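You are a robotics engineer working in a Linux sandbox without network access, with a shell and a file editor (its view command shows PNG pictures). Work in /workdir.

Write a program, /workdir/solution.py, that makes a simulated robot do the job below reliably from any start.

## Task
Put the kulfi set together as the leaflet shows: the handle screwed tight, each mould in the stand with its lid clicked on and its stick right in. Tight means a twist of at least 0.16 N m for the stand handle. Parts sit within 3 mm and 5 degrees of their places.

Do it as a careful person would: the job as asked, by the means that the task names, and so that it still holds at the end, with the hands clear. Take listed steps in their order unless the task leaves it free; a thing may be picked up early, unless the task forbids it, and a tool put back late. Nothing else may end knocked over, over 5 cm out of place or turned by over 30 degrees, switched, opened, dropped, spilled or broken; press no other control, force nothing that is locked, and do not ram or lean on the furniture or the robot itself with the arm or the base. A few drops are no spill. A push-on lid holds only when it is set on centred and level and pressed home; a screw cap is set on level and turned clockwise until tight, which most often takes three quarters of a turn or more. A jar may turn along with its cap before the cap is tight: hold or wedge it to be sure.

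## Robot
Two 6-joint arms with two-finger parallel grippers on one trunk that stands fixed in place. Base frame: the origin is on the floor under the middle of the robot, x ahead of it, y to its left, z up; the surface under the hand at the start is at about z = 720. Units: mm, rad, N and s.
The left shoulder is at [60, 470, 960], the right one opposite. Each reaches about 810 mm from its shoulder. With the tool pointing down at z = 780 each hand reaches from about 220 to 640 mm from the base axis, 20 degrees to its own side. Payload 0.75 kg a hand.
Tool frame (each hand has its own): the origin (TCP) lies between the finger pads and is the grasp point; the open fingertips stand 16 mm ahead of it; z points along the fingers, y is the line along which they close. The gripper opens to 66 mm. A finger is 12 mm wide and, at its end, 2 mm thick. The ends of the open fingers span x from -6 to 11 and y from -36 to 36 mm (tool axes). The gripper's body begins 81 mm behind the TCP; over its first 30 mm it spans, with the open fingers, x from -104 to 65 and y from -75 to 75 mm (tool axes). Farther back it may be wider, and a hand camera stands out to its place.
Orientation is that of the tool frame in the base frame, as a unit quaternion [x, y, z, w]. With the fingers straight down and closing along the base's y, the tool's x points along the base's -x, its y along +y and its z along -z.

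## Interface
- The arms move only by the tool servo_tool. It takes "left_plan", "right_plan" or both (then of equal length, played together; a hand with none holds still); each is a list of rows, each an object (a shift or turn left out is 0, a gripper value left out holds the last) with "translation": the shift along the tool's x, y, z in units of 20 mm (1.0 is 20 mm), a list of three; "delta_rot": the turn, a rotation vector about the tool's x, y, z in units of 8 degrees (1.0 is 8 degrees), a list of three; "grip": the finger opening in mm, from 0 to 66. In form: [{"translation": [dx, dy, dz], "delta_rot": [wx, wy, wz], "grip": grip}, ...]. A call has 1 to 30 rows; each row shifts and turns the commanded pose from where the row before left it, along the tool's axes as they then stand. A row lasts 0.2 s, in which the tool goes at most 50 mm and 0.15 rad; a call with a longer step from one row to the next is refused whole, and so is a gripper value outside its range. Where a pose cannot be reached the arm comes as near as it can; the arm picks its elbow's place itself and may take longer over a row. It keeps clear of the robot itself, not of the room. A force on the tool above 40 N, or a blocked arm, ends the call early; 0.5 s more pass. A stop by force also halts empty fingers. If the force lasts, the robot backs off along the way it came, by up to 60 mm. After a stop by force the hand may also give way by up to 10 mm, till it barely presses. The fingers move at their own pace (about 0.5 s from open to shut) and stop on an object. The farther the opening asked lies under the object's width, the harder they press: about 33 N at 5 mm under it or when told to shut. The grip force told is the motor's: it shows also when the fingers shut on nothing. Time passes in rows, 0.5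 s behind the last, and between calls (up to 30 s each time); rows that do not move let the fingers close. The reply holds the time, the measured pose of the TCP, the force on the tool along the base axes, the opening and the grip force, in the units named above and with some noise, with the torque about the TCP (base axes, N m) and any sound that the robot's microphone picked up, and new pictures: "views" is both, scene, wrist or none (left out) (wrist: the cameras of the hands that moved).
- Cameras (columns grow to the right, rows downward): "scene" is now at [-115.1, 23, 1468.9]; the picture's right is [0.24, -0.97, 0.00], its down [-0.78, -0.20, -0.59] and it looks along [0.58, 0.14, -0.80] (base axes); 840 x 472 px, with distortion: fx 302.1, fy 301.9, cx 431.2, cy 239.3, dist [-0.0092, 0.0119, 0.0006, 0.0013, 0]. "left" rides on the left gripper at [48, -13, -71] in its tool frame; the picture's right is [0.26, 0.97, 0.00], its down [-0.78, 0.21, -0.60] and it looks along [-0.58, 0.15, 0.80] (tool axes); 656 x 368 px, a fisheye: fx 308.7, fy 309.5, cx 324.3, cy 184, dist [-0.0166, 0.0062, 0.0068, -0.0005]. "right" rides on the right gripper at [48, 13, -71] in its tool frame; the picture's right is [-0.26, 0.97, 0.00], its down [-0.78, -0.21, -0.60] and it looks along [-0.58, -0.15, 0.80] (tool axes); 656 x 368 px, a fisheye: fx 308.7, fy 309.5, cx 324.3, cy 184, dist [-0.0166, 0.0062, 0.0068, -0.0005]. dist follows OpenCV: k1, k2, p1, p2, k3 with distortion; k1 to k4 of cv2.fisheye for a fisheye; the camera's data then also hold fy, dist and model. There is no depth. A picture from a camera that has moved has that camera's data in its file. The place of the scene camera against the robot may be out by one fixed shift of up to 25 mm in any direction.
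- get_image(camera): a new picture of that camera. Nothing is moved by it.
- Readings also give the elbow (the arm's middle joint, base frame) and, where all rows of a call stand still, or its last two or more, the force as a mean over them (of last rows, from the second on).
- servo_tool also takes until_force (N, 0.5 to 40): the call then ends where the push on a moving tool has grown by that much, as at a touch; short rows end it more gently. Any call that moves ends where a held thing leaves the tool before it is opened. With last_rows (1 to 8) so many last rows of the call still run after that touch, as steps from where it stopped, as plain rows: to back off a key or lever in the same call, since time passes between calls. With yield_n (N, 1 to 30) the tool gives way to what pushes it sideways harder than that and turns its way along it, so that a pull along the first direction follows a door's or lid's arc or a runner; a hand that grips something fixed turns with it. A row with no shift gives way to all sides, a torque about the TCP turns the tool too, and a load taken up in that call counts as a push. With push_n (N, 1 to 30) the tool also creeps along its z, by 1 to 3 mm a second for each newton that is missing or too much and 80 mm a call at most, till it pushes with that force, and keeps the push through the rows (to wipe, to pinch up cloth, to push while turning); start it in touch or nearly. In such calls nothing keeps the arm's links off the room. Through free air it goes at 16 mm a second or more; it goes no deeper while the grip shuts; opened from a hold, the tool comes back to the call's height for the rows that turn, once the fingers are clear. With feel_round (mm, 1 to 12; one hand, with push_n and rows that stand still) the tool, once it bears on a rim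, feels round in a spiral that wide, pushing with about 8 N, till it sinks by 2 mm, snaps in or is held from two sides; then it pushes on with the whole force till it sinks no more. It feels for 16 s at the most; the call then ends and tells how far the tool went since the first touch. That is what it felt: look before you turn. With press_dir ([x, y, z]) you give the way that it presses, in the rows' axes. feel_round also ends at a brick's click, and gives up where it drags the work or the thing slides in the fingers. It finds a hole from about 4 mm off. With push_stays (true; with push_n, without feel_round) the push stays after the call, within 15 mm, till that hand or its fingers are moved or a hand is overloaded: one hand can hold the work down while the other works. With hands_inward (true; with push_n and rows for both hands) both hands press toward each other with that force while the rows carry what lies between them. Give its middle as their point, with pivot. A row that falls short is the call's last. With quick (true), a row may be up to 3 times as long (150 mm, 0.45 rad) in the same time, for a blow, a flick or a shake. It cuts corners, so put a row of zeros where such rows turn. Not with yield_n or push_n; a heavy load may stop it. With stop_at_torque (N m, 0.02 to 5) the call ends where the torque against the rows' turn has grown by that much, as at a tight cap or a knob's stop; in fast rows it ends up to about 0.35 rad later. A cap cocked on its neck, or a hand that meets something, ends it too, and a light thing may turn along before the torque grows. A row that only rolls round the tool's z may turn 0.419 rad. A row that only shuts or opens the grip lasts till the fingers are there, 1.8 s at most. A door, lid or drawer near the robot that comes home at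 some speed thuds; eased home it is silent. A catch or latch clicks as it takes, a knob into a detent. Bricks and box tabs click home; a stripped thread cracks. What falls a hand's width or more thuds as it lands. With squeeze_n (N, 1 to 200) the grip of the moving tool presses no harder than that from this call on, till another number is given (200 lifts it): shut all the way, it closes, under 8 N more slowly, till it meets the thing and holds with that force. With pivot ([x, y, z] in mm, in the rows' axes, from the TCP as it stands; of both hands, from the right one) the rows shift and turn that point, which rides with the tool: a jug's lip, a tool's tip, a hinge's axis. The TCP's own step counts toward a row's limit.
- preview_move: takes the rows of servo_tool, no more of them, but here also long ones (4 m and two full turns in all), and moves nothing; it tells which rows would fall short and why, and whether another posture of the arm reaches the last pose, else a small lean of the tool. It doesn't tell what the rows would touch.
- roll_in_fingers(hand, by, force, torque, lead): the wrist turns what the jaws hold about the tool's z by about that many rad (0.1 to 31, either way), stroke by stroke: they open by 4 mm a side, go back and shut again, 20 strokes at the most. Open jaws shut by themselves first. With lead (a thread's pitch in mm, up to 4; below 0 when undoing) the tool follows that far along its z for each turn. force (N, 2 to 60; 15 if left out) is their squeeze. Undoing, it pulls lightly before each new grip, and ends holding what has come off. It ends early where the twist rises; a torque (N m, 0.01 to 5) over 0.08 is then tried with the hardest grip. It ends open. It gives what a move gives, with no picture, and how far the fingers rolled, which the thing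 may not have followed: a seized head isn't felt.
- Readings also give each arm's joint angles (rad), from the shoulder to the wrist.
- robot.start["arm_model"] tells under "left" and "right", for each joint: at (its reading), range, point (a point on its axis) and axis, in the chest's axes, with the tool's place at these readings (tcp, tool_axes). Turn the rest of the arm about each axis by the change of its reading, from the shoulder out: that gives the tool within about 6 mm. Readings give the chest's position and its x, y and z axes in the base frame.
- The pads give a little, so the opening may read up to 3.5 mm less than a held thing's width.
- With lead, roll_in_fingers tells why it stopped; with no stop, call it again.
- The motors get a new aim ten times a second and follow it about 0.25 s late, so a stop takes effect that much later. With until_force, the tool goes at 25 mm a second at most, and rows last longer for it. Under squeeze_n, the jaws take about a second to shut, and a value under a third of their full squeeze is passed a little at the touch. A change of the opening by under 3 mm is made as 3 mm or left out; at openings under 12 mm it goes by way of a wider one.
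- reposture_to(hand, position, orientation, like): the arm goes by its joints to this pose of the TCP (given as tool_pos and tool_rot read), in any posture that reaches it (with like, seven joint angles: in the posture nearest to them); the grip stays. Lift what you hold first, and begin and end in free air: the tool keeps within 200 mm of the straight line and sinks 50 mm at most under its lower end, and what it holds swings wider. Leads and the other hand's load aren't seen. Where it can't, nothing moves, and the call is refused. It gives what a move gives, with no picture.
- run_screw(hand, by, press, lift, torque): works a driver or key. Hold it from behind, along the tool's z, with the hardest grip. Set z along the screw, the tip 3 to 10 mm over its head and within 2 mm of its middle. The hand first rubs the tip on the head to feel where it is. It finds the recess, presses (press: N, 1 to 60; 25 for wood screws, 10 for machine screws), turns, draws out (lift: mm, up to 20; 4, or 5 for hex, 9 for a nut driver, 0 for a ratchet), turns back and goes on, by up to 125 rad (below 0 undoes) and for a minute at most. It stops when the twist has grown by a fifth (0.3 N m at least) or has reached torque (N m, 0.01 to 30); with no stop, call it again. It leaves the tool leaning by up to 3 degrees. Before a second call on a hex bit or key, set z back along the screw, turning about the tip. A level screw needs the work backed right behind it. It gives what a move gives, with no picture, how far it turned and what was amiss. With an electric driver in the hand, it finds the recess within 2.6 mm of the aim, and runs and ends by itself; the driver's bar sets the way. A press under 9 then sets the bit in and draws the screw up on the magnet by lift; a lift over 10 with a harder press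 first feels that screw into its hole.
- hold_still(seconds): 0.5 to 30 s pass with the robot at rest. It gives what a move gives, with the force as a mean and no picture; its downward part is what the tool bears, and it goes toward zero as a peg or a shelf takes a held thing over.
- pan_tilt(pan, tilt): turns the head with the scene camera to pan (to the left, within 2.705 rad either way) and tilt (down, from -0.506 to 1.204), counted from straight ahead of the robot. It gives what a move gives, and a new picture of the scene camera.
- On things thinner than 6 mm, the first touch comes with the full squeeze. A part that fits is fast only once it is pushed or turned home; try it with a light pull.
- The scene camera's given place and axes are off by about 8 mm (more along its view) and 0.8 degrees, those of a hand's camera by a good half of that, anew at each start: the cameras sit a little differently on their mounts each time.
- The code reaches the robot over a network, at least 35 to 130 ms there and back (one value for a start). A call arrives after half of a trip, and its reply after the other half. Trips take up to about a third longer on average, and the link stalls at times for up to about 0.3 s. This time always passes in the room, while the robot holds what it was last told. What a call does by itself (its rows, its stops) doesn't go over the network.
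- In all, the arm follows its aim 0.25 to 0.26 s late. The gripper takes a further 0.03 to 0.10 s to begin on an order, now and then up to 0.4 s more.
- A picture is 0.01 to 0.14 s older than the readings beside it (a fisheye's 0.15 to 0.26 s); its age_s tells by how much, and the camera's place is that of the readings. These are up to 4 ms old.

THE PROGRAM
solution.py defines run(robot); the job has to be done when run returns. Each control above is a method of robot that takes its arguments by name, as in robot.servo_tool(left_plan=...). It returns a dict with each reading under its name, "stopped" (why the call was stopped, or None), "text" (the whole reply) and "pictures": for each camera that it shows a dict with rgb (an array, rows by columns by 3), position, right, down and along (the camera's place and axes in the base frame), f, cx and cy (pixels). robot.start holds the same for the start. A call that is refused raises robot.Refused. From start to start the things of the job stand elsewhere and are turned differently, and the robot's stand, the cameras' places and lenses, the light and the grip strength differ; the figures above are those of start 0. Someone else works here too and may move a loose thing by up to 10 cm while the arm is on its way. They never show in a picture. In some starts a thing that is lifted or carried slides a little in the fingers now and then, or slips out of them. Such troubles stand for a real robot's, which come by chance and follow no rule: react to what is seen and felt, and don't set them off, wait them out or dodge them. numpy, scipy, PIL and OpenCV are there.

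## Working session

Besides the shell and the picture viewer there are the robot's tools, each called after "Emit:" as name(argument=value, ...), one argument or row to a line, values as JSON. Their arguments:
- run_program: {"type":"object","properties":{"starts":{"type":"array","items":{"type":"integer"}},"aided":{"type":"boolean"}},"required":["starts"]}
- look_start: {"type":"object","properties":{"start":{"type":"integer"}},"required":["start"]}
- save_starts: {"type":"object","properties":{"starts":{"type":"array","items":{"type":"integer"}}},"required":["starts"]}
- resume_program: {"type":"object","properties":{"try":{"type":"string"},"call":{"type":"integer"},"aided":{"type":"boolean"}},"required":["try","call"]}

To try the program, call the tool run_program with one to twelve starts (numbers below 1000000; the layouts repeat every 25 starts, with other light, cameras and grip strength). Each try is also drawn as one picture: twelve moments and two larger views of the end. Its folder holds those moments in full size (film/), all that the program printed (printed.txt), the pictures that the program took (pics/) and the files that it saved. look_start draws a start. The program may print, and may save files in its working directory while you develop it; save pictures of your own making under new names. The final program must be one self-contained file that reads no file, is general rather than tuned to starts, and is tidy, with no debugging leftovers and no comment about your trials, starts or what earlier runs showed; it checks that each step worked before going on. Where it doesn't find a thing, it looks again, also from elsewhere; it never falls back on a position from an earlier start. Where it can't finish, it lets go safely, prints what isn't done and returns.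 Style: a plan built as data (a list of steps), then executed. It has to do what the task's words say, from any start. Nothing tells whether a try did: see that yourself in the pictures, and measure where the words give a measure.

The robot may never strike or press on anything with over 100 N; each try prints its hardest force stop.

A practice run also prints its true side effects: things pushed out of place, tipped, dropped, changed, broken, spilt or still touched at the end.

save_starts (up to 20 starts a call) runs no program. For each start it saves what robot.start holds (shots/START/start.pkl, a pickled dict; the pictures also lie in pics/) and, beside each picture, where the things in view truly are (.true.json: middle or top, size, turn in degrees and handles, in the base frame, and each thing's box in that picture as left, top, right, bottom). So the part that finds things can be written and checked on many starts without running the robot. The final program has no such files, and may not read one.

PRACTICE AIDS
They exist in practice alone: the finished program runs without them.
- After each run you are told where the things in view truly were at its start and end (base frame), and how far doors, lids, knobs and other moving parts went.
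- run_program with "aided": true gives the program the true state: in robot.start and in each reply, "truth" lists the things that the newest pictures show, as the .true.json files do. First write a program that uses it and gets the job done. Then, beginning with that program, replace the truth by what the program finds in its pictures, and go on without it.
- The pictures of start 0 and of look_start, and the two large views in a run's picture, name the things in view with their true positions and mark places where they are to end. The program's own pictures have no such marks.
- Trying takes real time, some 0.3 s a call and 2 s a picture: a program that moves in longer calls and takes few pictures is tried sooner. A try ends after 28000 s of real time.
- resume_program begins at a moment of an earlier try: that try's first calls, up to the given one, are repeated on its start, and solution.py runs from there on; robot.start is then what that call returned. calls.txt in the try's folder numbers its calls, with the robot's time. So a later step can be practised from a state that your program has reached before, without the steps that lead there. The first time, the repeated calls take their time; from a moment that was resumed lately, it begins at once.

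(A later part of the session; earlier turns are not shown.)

```bash
cd /workdir && for s in 139 140 141 142 143 145 146 147 149 150 152 153; do echo "=== $s"; cat runs/051_start$s/printed.txt | cut -c1-220; done
```

```text
=== 139
The kulfi set is put together.
=== 140
The kulfi set is put together.
=== 141
click lid 2 on: the lid is not where it was
put stick 3 in: the stick does not go in
The kulfi set is put together.
=== 142
The kulfi set is put together.
=== 143
The kulfi set is put together.
=== 145
The kulfi set is put together.
=== 146
click lid 3 on: stopped in row 22 (right hand): the held thing left the tool; the commanded pose is now the measured one
the lid has slipped out of the fingers
find all the parts: a lid cannot be found
find all the parts: a lid cannot be found
find all the parts: a lid cannot be found
find all the parts: a lid cannot be found
Not done: find all the parts; click lid 3 on; click lid 4 on; put stick 1 in; put stick 2 in; put stick 3 in; put stick 4 in
=== 147
The kulfi set is put together.
=== 149
set the handle on the stand: the lid is not where it was
set the handle on the stand: stopped in row 6 (right hand): the force on the tool passed its limit at 40 N (the readings are from after the stop); the commanded pose is now the measured one
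The kulfi set is put together.
=== 150
The kulfi set is put together.
=== 152
The kulfi set is put together.
=== 153
set the handle on the stand: stopped in row 9 (right hand): the held thing left the tool; the commanded pose is now the measured one
The kulfi set is put together.
```

View /workdir/runs/051_start146/film.png

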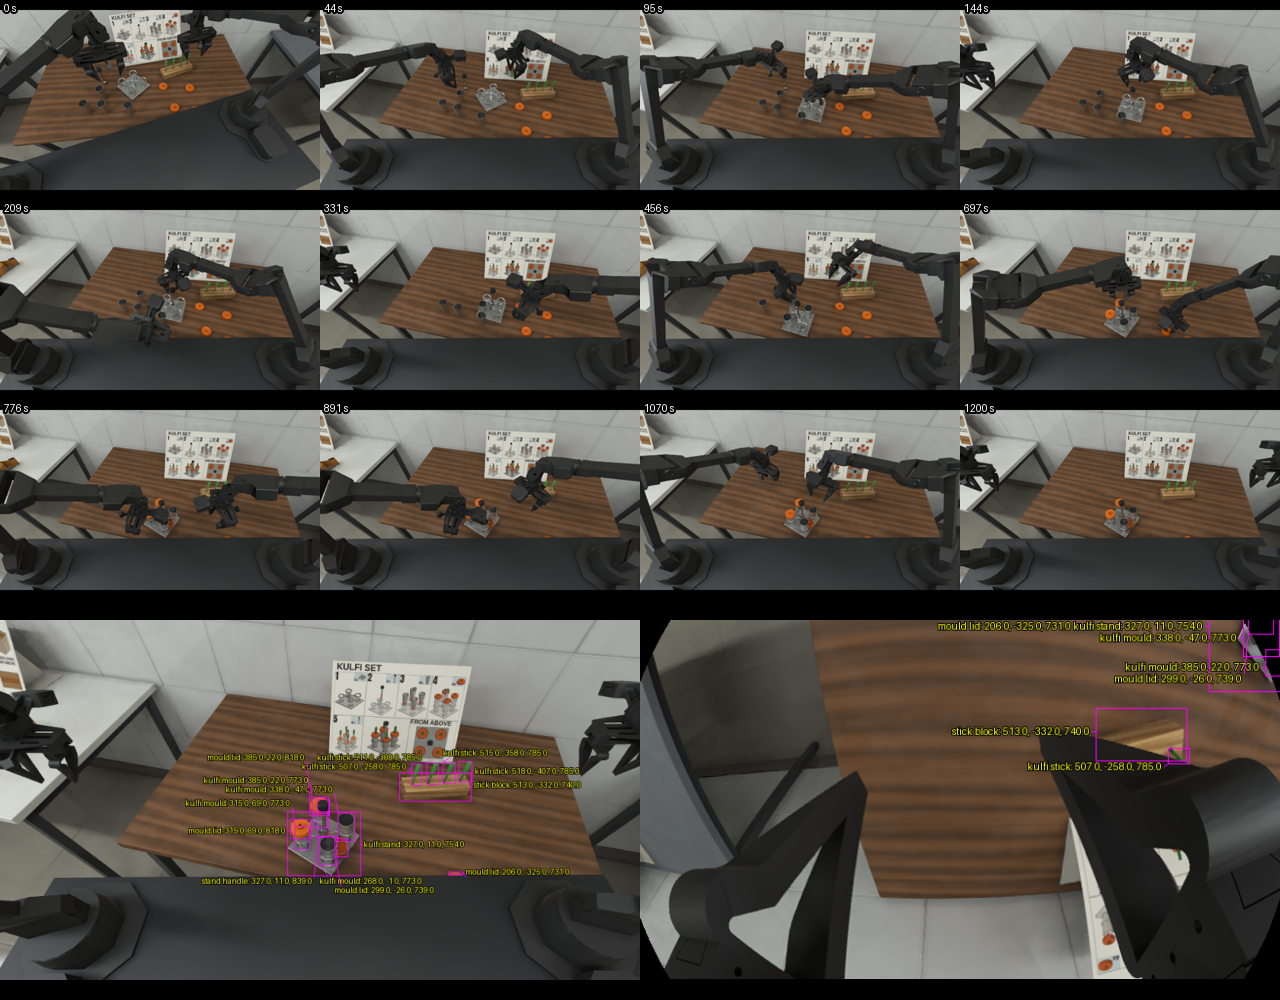

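View /workdir/runs/051_start153/film.png

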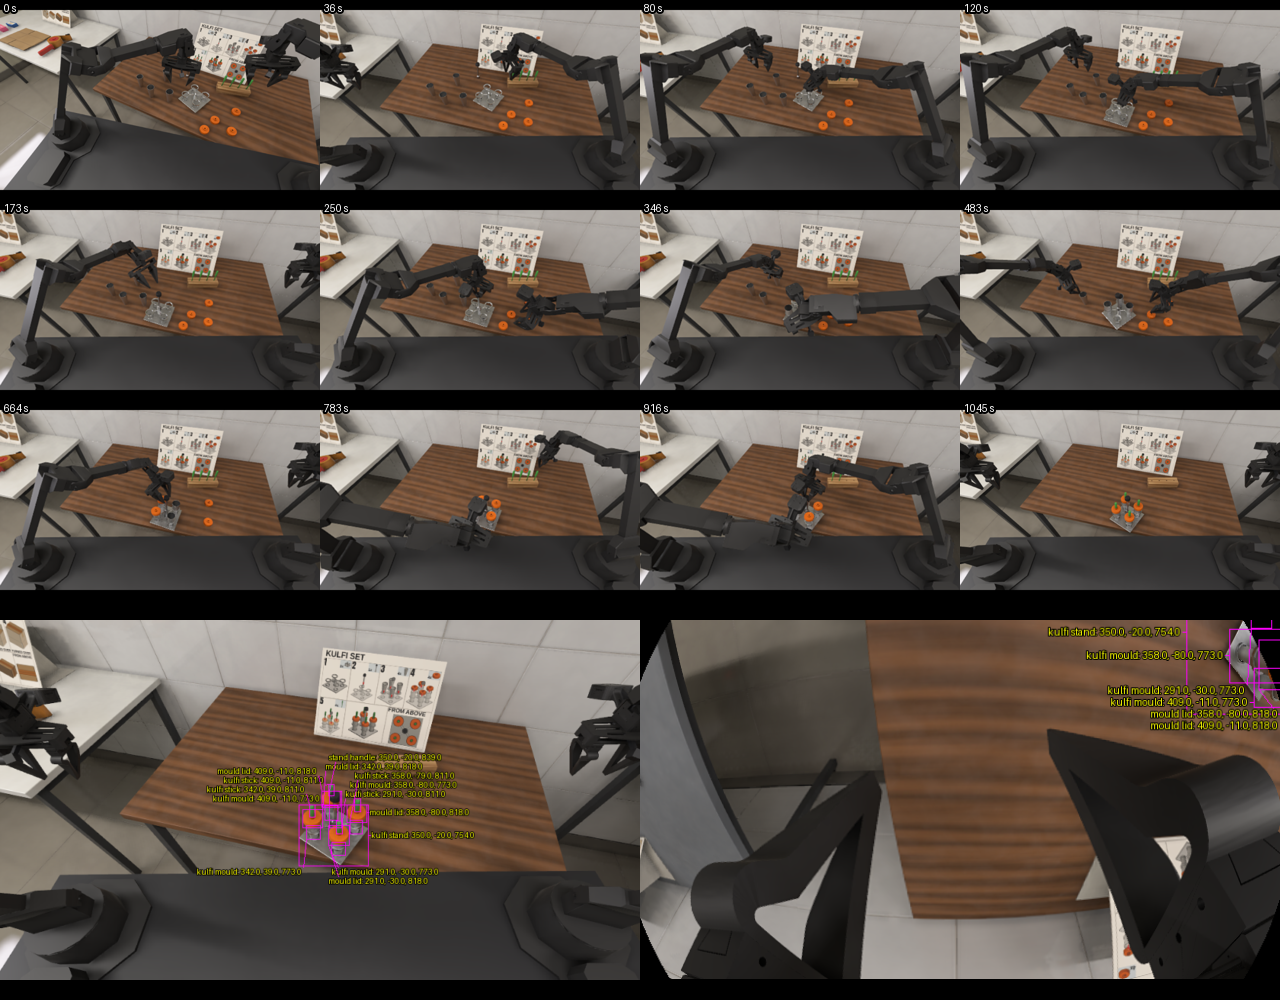

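```bash
cd /workdir; ls src; wc -l src/*
```

```text
arm.py
arm_old.py
cam.py
carry.py
dev.py
exp0.py
exp1.py
exp10.py
exp11.py
exp12.py
exp13.py
exp14.py
exp15.py
exp16.py
exp17.py
exp18.py
exp19.py
exp2.py
exp20.py
exp21.py
exp22.py
exp3.py
exp4.py
exp5.py
exp6.py
exp7.py
exp8.py
exp9.py
eyes.py
fit.py
job.py
job_old.py
kin.py
moves.py
parts.py
room.py
shapes.py
spot.py
survey.py
world.py
   192 src/arm.py
   130 src/arm_old.py
    54 src/cam.py
   242 src/carry.py
    64 src/dev.py
    38 src/exp0.py
    29 src/exp1.py
    12 src/exp10.py
    19 src/exp11.py
     9 src/exp12.py
    16 src/exp13.py
    10 src/exp14.py
     8 src/exp15.py
     7 src/exp16.py
     7 src/exp17.py
    14 src/exp18.py
    16 src/exp19.py
    48 src/exp2.py
    11 src/exp20.py
    16 src/exp21.py
    16 src/exp22.py
    96 src/exp3.py
    43 src/exp4.py
    32 src/exp5.py
    22 src/exp6.py
    25 src/exp7.py
    14 src/exp8.py
    13 src/exp9.py
   118 src/eyes.py
   234 src/fit.py
   404 src/job.py
   421 src/job_old.py
   156 src/kin.py
   232 src/moves.py
    60 src/parts.py
   181 src/room.py
    78 src/shapes.py
   137 src/spot.py
   114 src/survey.py
   142 src/world.py
  3480 total
```

```bash
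cd /workdir; cat src/survey.py src/spot.py
```

```text
from moves import *  #dev
# ---------------------------------------------------------------- finding the things

HEAD_TILT = 0.9
HEAD_DOUBT = np.repeat([14.0, 0.012], 3)
HIDDEN_STRIP = np.array([70.0, 0.0, 0.0])
SEARCH_PLACES = [(210, 280), (330, 250), (560, 250), (210, 50), (480, 0), (330, 480), (560, 480), (680, 100)]


class Survey(Hands):
    def __init__(self, robot):
        super().__init__(robot)
        self.head = self.table_view = self.table_top = None
        self.places = table_grid((300, 600), (-400, 400), 4)
        self.stand_views = dict.fromkeys(HANDS, 0)

    def beyond_table(self, points):
        """By how many pixels points lie outside the table top as the head camera sees it."""
        return (self.table_view.pixels(points) @ self.table_top[:, :2].T + self.table_top[:, 2]).max(1)

    def on_table(self, point, radius):
        return self.beyond_table(point + radius * spokes(12)).max() < 0

    def view_from_head(self):
        self.park_both()
        if self.head is None:
            self.read(self.robot.pan_tilt(pan=0.0, tilt=HEAD_TILT))
        picture = Picture(self.robot.get_image(camera="scene")["pictures"]["scene"])
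        self.head = self.head or Frame(self.world, None, picture.given, HEAD_DOUBT)
        self.table_view = Overview(picture, self.head, self.places)
        self.table_top = self.table_view.table_top()
        grid = table_grid((150, 1000), (-800, 800), 4)
        self.places = grid[np.minimum(self.beyond_table(grid), self.beyond_table(grid + HIDDEN_STRIP)) < 15]
        return self.table_view

    def overviews(self):
        """Views of the table: from the head, then from the hands at one place after the other."""
        yield self.view_from_head()
        for x, y in SEARCH_PLACES:
            for arm in self.free_arms:
                with suppress(NoWay):
                    self.watch(arm, np.array([x, y * np.sign(SHOULDER[arm.hand][1]), TABLE_Z]))
                    picture = Picture(self.robot.get_image(camera=arm.hand)["pictures"][arm.hand])
                    yield Overview(picture, arm.camera, self.places)

    def note(self, view, thing, T):
        """Take in that a view shows a thing at T."""
        T = shifted(T, -TABLE_Z * UP)
        if thing is self.stand:
            alike = [T @ pose(R=rot_z(k * np.pi / 2)) for k in range(4)]
            T = max(alike, key=lambda turned_on: turned_on[:3, 0] @ thing.frame.T[:3, 0])
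        tilt = 0.03 if thing.kind is STICK else 1e-3
        turn = 0.07 if lies(T) else 0.04 if thing is self.stand else 1e-4
        thing.frame.reset(self.world.table, T, (300, 300, 0.05, tilt, tilt, turn), thing.kind.grip_height)
        X, J, cov = self.world.expect(view.camera, thing.frame)
        offset = thing.kind.grip_height * X[:3, 2]
        ray = unit(X[:3, 3] + offset)
        across = (np.eye(3) - np.outer(ray, ray)) @ carried(offset)[:3] / 3.0
        self.world.learn(J, cov, np.zeros(6), across.T @ across)
        thing.found, thing.seen = True, not thing.kind.support

    def explained(self, view, kind, T):
        """Whether what looks like a thing of that kind at T is a part of one that is already known."""
        eye, point = view.camera.at[:3, 3], apply(T, [kind.grip_height * UP])
        parts = [t for t in self.things if t.kind.support and t is not self.stand]
        solids = [(t.kind.shape, shifted(t.at, -eye), 4.0) for t in parts]
        on_stand = self.stand.found and np.abs(apply(inv(self.stand.at), T[:3, 3])[:2]).max() < PLATE
        return bool(kind.support and (on_stand or hidden_by(solids, 1.3 * (point - eye))[0]))

    def calibrate(self):
        """Learn the errors of each arm and its camera by looking at the stand from several sides."""
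        for arm in sorted(self.arms, key=lambda arm: span(arm, self.stand.at[:3, 3])):
            while self.stand_views[arm.hand] < 3:
                self.stand_views[arm.hand] += 1
                self.inspect(self.stand, arm)
                self.try_elsewhere()
                if min(self.stand_views.values()) == 3:
                    self.spent_sights.clear()

    def adopt(self, view, thing, hits):
        """Take a thing to be at the best of the poses that nothing else explains and, seen from near, fit its edges."""
        for hit in list(hits):
            if not thing.found and not self.explained(view, thing.kind, hits[hit]):
                self.note(view, thing, hits.pop(hit))
                print("  spot", thing.kind.name, hit, self.true(thing))  #dev
                if view.camera is not self.head and not thing.seen:
                    thing.found = bool(self.recognise(view.picture, view.camera, thing, 0.04))

    def verify(self, thing):
        """Count a thing as found only if a hand camera that goes to its supposed place sees it."""
        thing.found, seen = True, False
        with suppress(NoWay):
            seen = self.inspect(thing)
        thing.found = thing.seen = seen
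        if self.stand.seen:
            self.calibrate()
        return seen

    def survey(self):
        """Look for all that is not seen yet, in one view after the other, and make sure of each with a hand camera."""
        views = self.overviews()
        while (sought := [thing for thing in self.inventory if not thing.seen]) and (view := next(views, None)):
            hits = {kind: dict(enumerate(view.spot_all(kind.looks, self.places, kind.count + 4)))
                    for kind in {thing.kind for thing in sought}}
            while True:
                for thing in sorted(self.missing, key=lambda thing: thing is self.handle):
                    self.adopt(view, thing, hits[thing.kind])
                unsure = next((thing for thing in self.things if not thing.seen), None)
                if not unsure:
                    break
                self.verify(unsure)
            for thing in sought:
                if view.camera is not self.head and thing.found and thing.kind.support:
                    self.verify(thing)
from world import *  #dev
# ---------------------------------------------------------------- spotting things on the table by colour

WOOD, GREY, DARK, PALE, ORANGE, GREEN, BEECH, GLINT = range(8)


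def ramp(value, low, high):
    return np.clip((value - low) / (high - low), 0, 1)


def ring(r, z, count=10):
    return r * spokes(count) + z * UP


def column(*heights):
    return np.outer(heights, UP)


def frame_of(x, y, z):
    corners = np.array([(x, y, z), (-x, y, z), (-x, -y, z), (x, -y, z)], float)
    return np.vstack([np.linspace(a, b, 2 + int(np.linalg.norm(b - a) / 35))[1:]
                      for a, b in zip(corners, np.roll(corners, 1, 0))])


def lying(height, radius, slope=0.0):
    """The pose of a thing that lies along x, with the ring at that height of its own on the origin."""
    R = rot_y(np.pi / 2 - slope)
    return pose(radius * UP - height * R[:, 2], R)


def flanks(*points):
    return np.vstack([points, np.multiply(points, (1, -1, 1))])


def table_grid(xs, ys, pitch):
    return box(np.arange(*xs, pitch), np.arange(*ys, pitch), [TABLE_Z])


# How a thing looks when it rests on a spot of the table: how much a match counts, the thing's pose there, the turns
# to try, and marks, each of them some points, a colour and whether they show it.
Look = namedtuple("Look", "weight rest turns marks")

STAND_LOOKS = [Look(1.0, pose(), range(0, 90, 5), [
    (column(6), PALE, 1), (ring(125, 0, 4), PALE, 0), (frame_of(66, 66, 6), GREY, 1), (frame_of(60, 60, 6), PALE, 1),
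    (frame_of(82, 82, 3), GREY, 0)])]
STAND_LOOKS += [Look(1.0, pose(), range(0, 90, 5), [
    (column(172), DARK, 1), (ring(7, 172, 4), DARK, 1), (frame_of(66, 66, 6), WOOD, 0), (frame_of(82, 82, 3), WOOD, 1),
    (frame_of(66, 66, 6), PALE, 1)])]
KNOB_MARKS = [(column(118), DARK, 1), (ring(7, 118), DARK, 1), (ring(24, 118), DARK, 0)]
HANDLE_LOOKS = [Look(1.0, pose(), [0], KNOB_MARKS + [
    (column(8, 13, 18), GREY, 1), (column(8, 13), DARK, 0), (ring(25, 5), WOOD, 1)])]
HANDLE_LOOKS += [Look(0.6, pose(), [0], KNOB_MARKS)]
HANDLE_LOOKS += [Look(0.4, lying(118, 13.6, 0.006), range(0, 360, 3), [
    (column(13), DARK, 1), (ring(7, 13), DARK, 1), (ring(24, 13), DARK, 0),
    (box([-25, -40, -55, -70, -85, -100, -112], [0], [13]), GREY, 1),
    (box([-25, -45, -65, -85], [-14, 14], [13]), WOOD, 1)])]
MOULD_LOOKS = [Look(1.0, pose(), [0], [
    (column(89), GREY, 1), (ring(10, 89), DARK, 1), (ring(15, 89), GREY, 1), (ring(20.7, 89, 16), GLINT, 1),
    (ring(16, 89), PALE, 0), (ring(31, 89), DARK, 0)])]
MOULD_LOOKS += [Look(0.4, lying(82, 21.0, 0.104), range(0, 360, 6), [
    (box([-37], [0], [17]), GREY, 1), (flanks((0, 12, 21), (-25, 9, 18), (-50, 7, 16), (-75, 5, 13)), GREY, 1),
    (flanks((0, 28, 21), (-25, 25, 18), (-50, 22, 16), (-75, 19, 13)), GREY, 0),
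    (flanks((28, 8, 24), (-96, 5, 11)), GREY, 0)])]
LID_LOOKS = [Look(1.0, pose(), [0], [
    (ring(18, 14, 3), ORANGE, 1), (ring(21, 12), ORANGE, 1), (ring(34, 7), ORANGE, 0), (ring(38, 3), WOOD, 1)])]
STICK_LOOKS = [Look(1.0, pose(8 * UP), [0], [
    (column(95), GREEN, 1), (column(80, 90, 100, 110), GREEN, 1), (column(48, 56, 64, 72), GREEN, 1),
    (column(132), GREEN, 0), (column(25), GREEN, 0), (ring(18, 40), WOOD, 1)])]
STICK_LOOKS += [Look(0.4, lying(100, 6.4), range(0, 360, 3), [
    (column(6), GREEN, 1), (box([-18, -6, 6], [-3, 3], [6]), GREEN, 1), (box([-35, -55, -75, -90], [0], [6]), GREEN, 1),
    (box([-45, -65, -85], [-8, 8], [6]), GREEN, 0), (box([-112, 24], [0], [6]), GREEN, 0)])]
BLOCK_LOOKS = [Look(1.0, pose(), range(0, 180, 6), [
    (ring(22, 40, 3), BEECH, 1), (frame_of(94, 24, 40), BEECH, 1), (frame_of(94, 24, 4), BEECH, 1),
    (frame_of(116, 58, 20), BEECH, 0)])]
ALONG_LEAFLET = np.linspace(-200, 200, 21)
LEAFLET_LOOKS = [Look(1.0, pose(), range(-60, 61, 3), [
    (box([8], [0], [12]), PALE, 1), (box([-10], [-100, 0, 100], [0]), WOOD, 1), (box([5], ALONG_LEAFLET, [8]), PALE, 1),
    (box([-8], ALONG_LEAFLET, [0]), WOOD, 1), (box([100], ALONG_LEAFLET, [150]), PALE, 1),
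    (box([13], [-225, 225], [20]), PALE, 0)])]


class Overview:
    """A picture's colours, told by how they differ from the table's wood, and the camera that took it."""

    def __init__(self, picture, camera, table):
        self.picture, self.camera = picture, camera
        log = np.log(cv2.GaussianBlur(picture.rgb.astype(np.float32), (0, 0), 0.6) + 8)
        uv = self.pixels(table)
        samples = picture.sample(uv[picture.shows(uv)][::7], log)
        warm = samples[:, 0] - samples[:, 2]
        log -= np.median(samples[warm > np.percentile(warm, 85) - 0.25], axis=0)
        light, warmth, green = log.mean(2), log[..., 0] - log[..., 2], log @ np.float32([-0.45, 1, -0.55])
        grey, orange = ramp(-warmth, 0.12, 0.4), ramp(warmth, 0.2, 0.55)
        leafy = ramp(green, 0.1, 0.26) * ramp(-warmth, -0.25, -0.1)
        wood = (1 - grey) * (1 - orange) * (1 - leafy)
        dark, pale = ramp(-light, 0.1, 0.35) * ramp(-warmth, 0.05, 0.25), grey * ramp(light, 0, 0.25)
        beech = ramp(cv2.GaussianBlur(green, (0, 0), 1.2), 0.015, 0.06) * (1 - orange)
        glint = ramp(cv2.dilate(light - cv2.GaussianBlur(light, (0, 0), 2.0), np.ones((3, 3))), 0.04, 0.11)
        self.maps = [wood, grey, dark, pale, orange, leafy, beech, glint]

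    def pixels(self, points):
        return self.picture.project(apply(inv(self.camera.at), points))

    def colour(self, points, colour):
        uv = self.pixels(points)
        return map_coordinates(self.maps[colour], [uv[..., 1], uv[..., 0]], order=1, cval=0.3)

    def table_top(self):
        """The half planes, in pixels, that bound the largest stretch of wood."""
        wood = cv2.morphologyEx(np.uint8(self.maps[WOOD] > 0.7), cv2.MORPH_OPEN, np.ones((7, 7)))
        _, labels, stats, _ = cv2.connectedComponentsWithStats(wood)
        return ConvexHull(np.argwhere(labels == 1 + np.argmax(stats[1:, cv2.CC_STAT_AREA]))[:, ::-1]).equations

    def spot(self, look, places, count):
        """The poses on these places at which a look fits best, each with a score up to 1."""
        found = []
        for turn in np.radians(look.turns):
            left, score = places, np.ones(len(places))
            for points, colour, shown in look.marks:
                share = self.colour(left[:, None] + points @ rot_z(turn).T, colour).mean(1)
                score *= ramp(share if shown else 1 - share, 0.2, 0.95)
                left, score = left[score > 0.08], score[score > 0.08]
            found.append(np.column_stack([score, left, np.full(len(left), turn)]))
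        found, best = np.vstack(found), []
        while len(found) and len(best) < count:
            top = found[np.argmax(found[:, 0])]
            distance = np.linalg.norm(found[:, 1:4] - top[1:4], axis=1)
            like = found[(distance < 20) & (found[:, 0] > 0.93 * top[0]) & (np.abs(found[:, 4] - top[4]) < 0.3)].mean(0)
            best.append((top[0], pose(like[1:4], rot_z(like[4])) @ look.rest))
            found = found[distance > 32]
        return best

    def spot_all(self, looks, places, count):
        """The poses at which any of these looks fits, the likeliest first."""
        hits = [(score * look.weight, T)
                for look in looks for score, T in self.spot(look, places, count) if score > 0.2]
        return [T for _, T in sorted(hits, key=first, reverse=True)]
```

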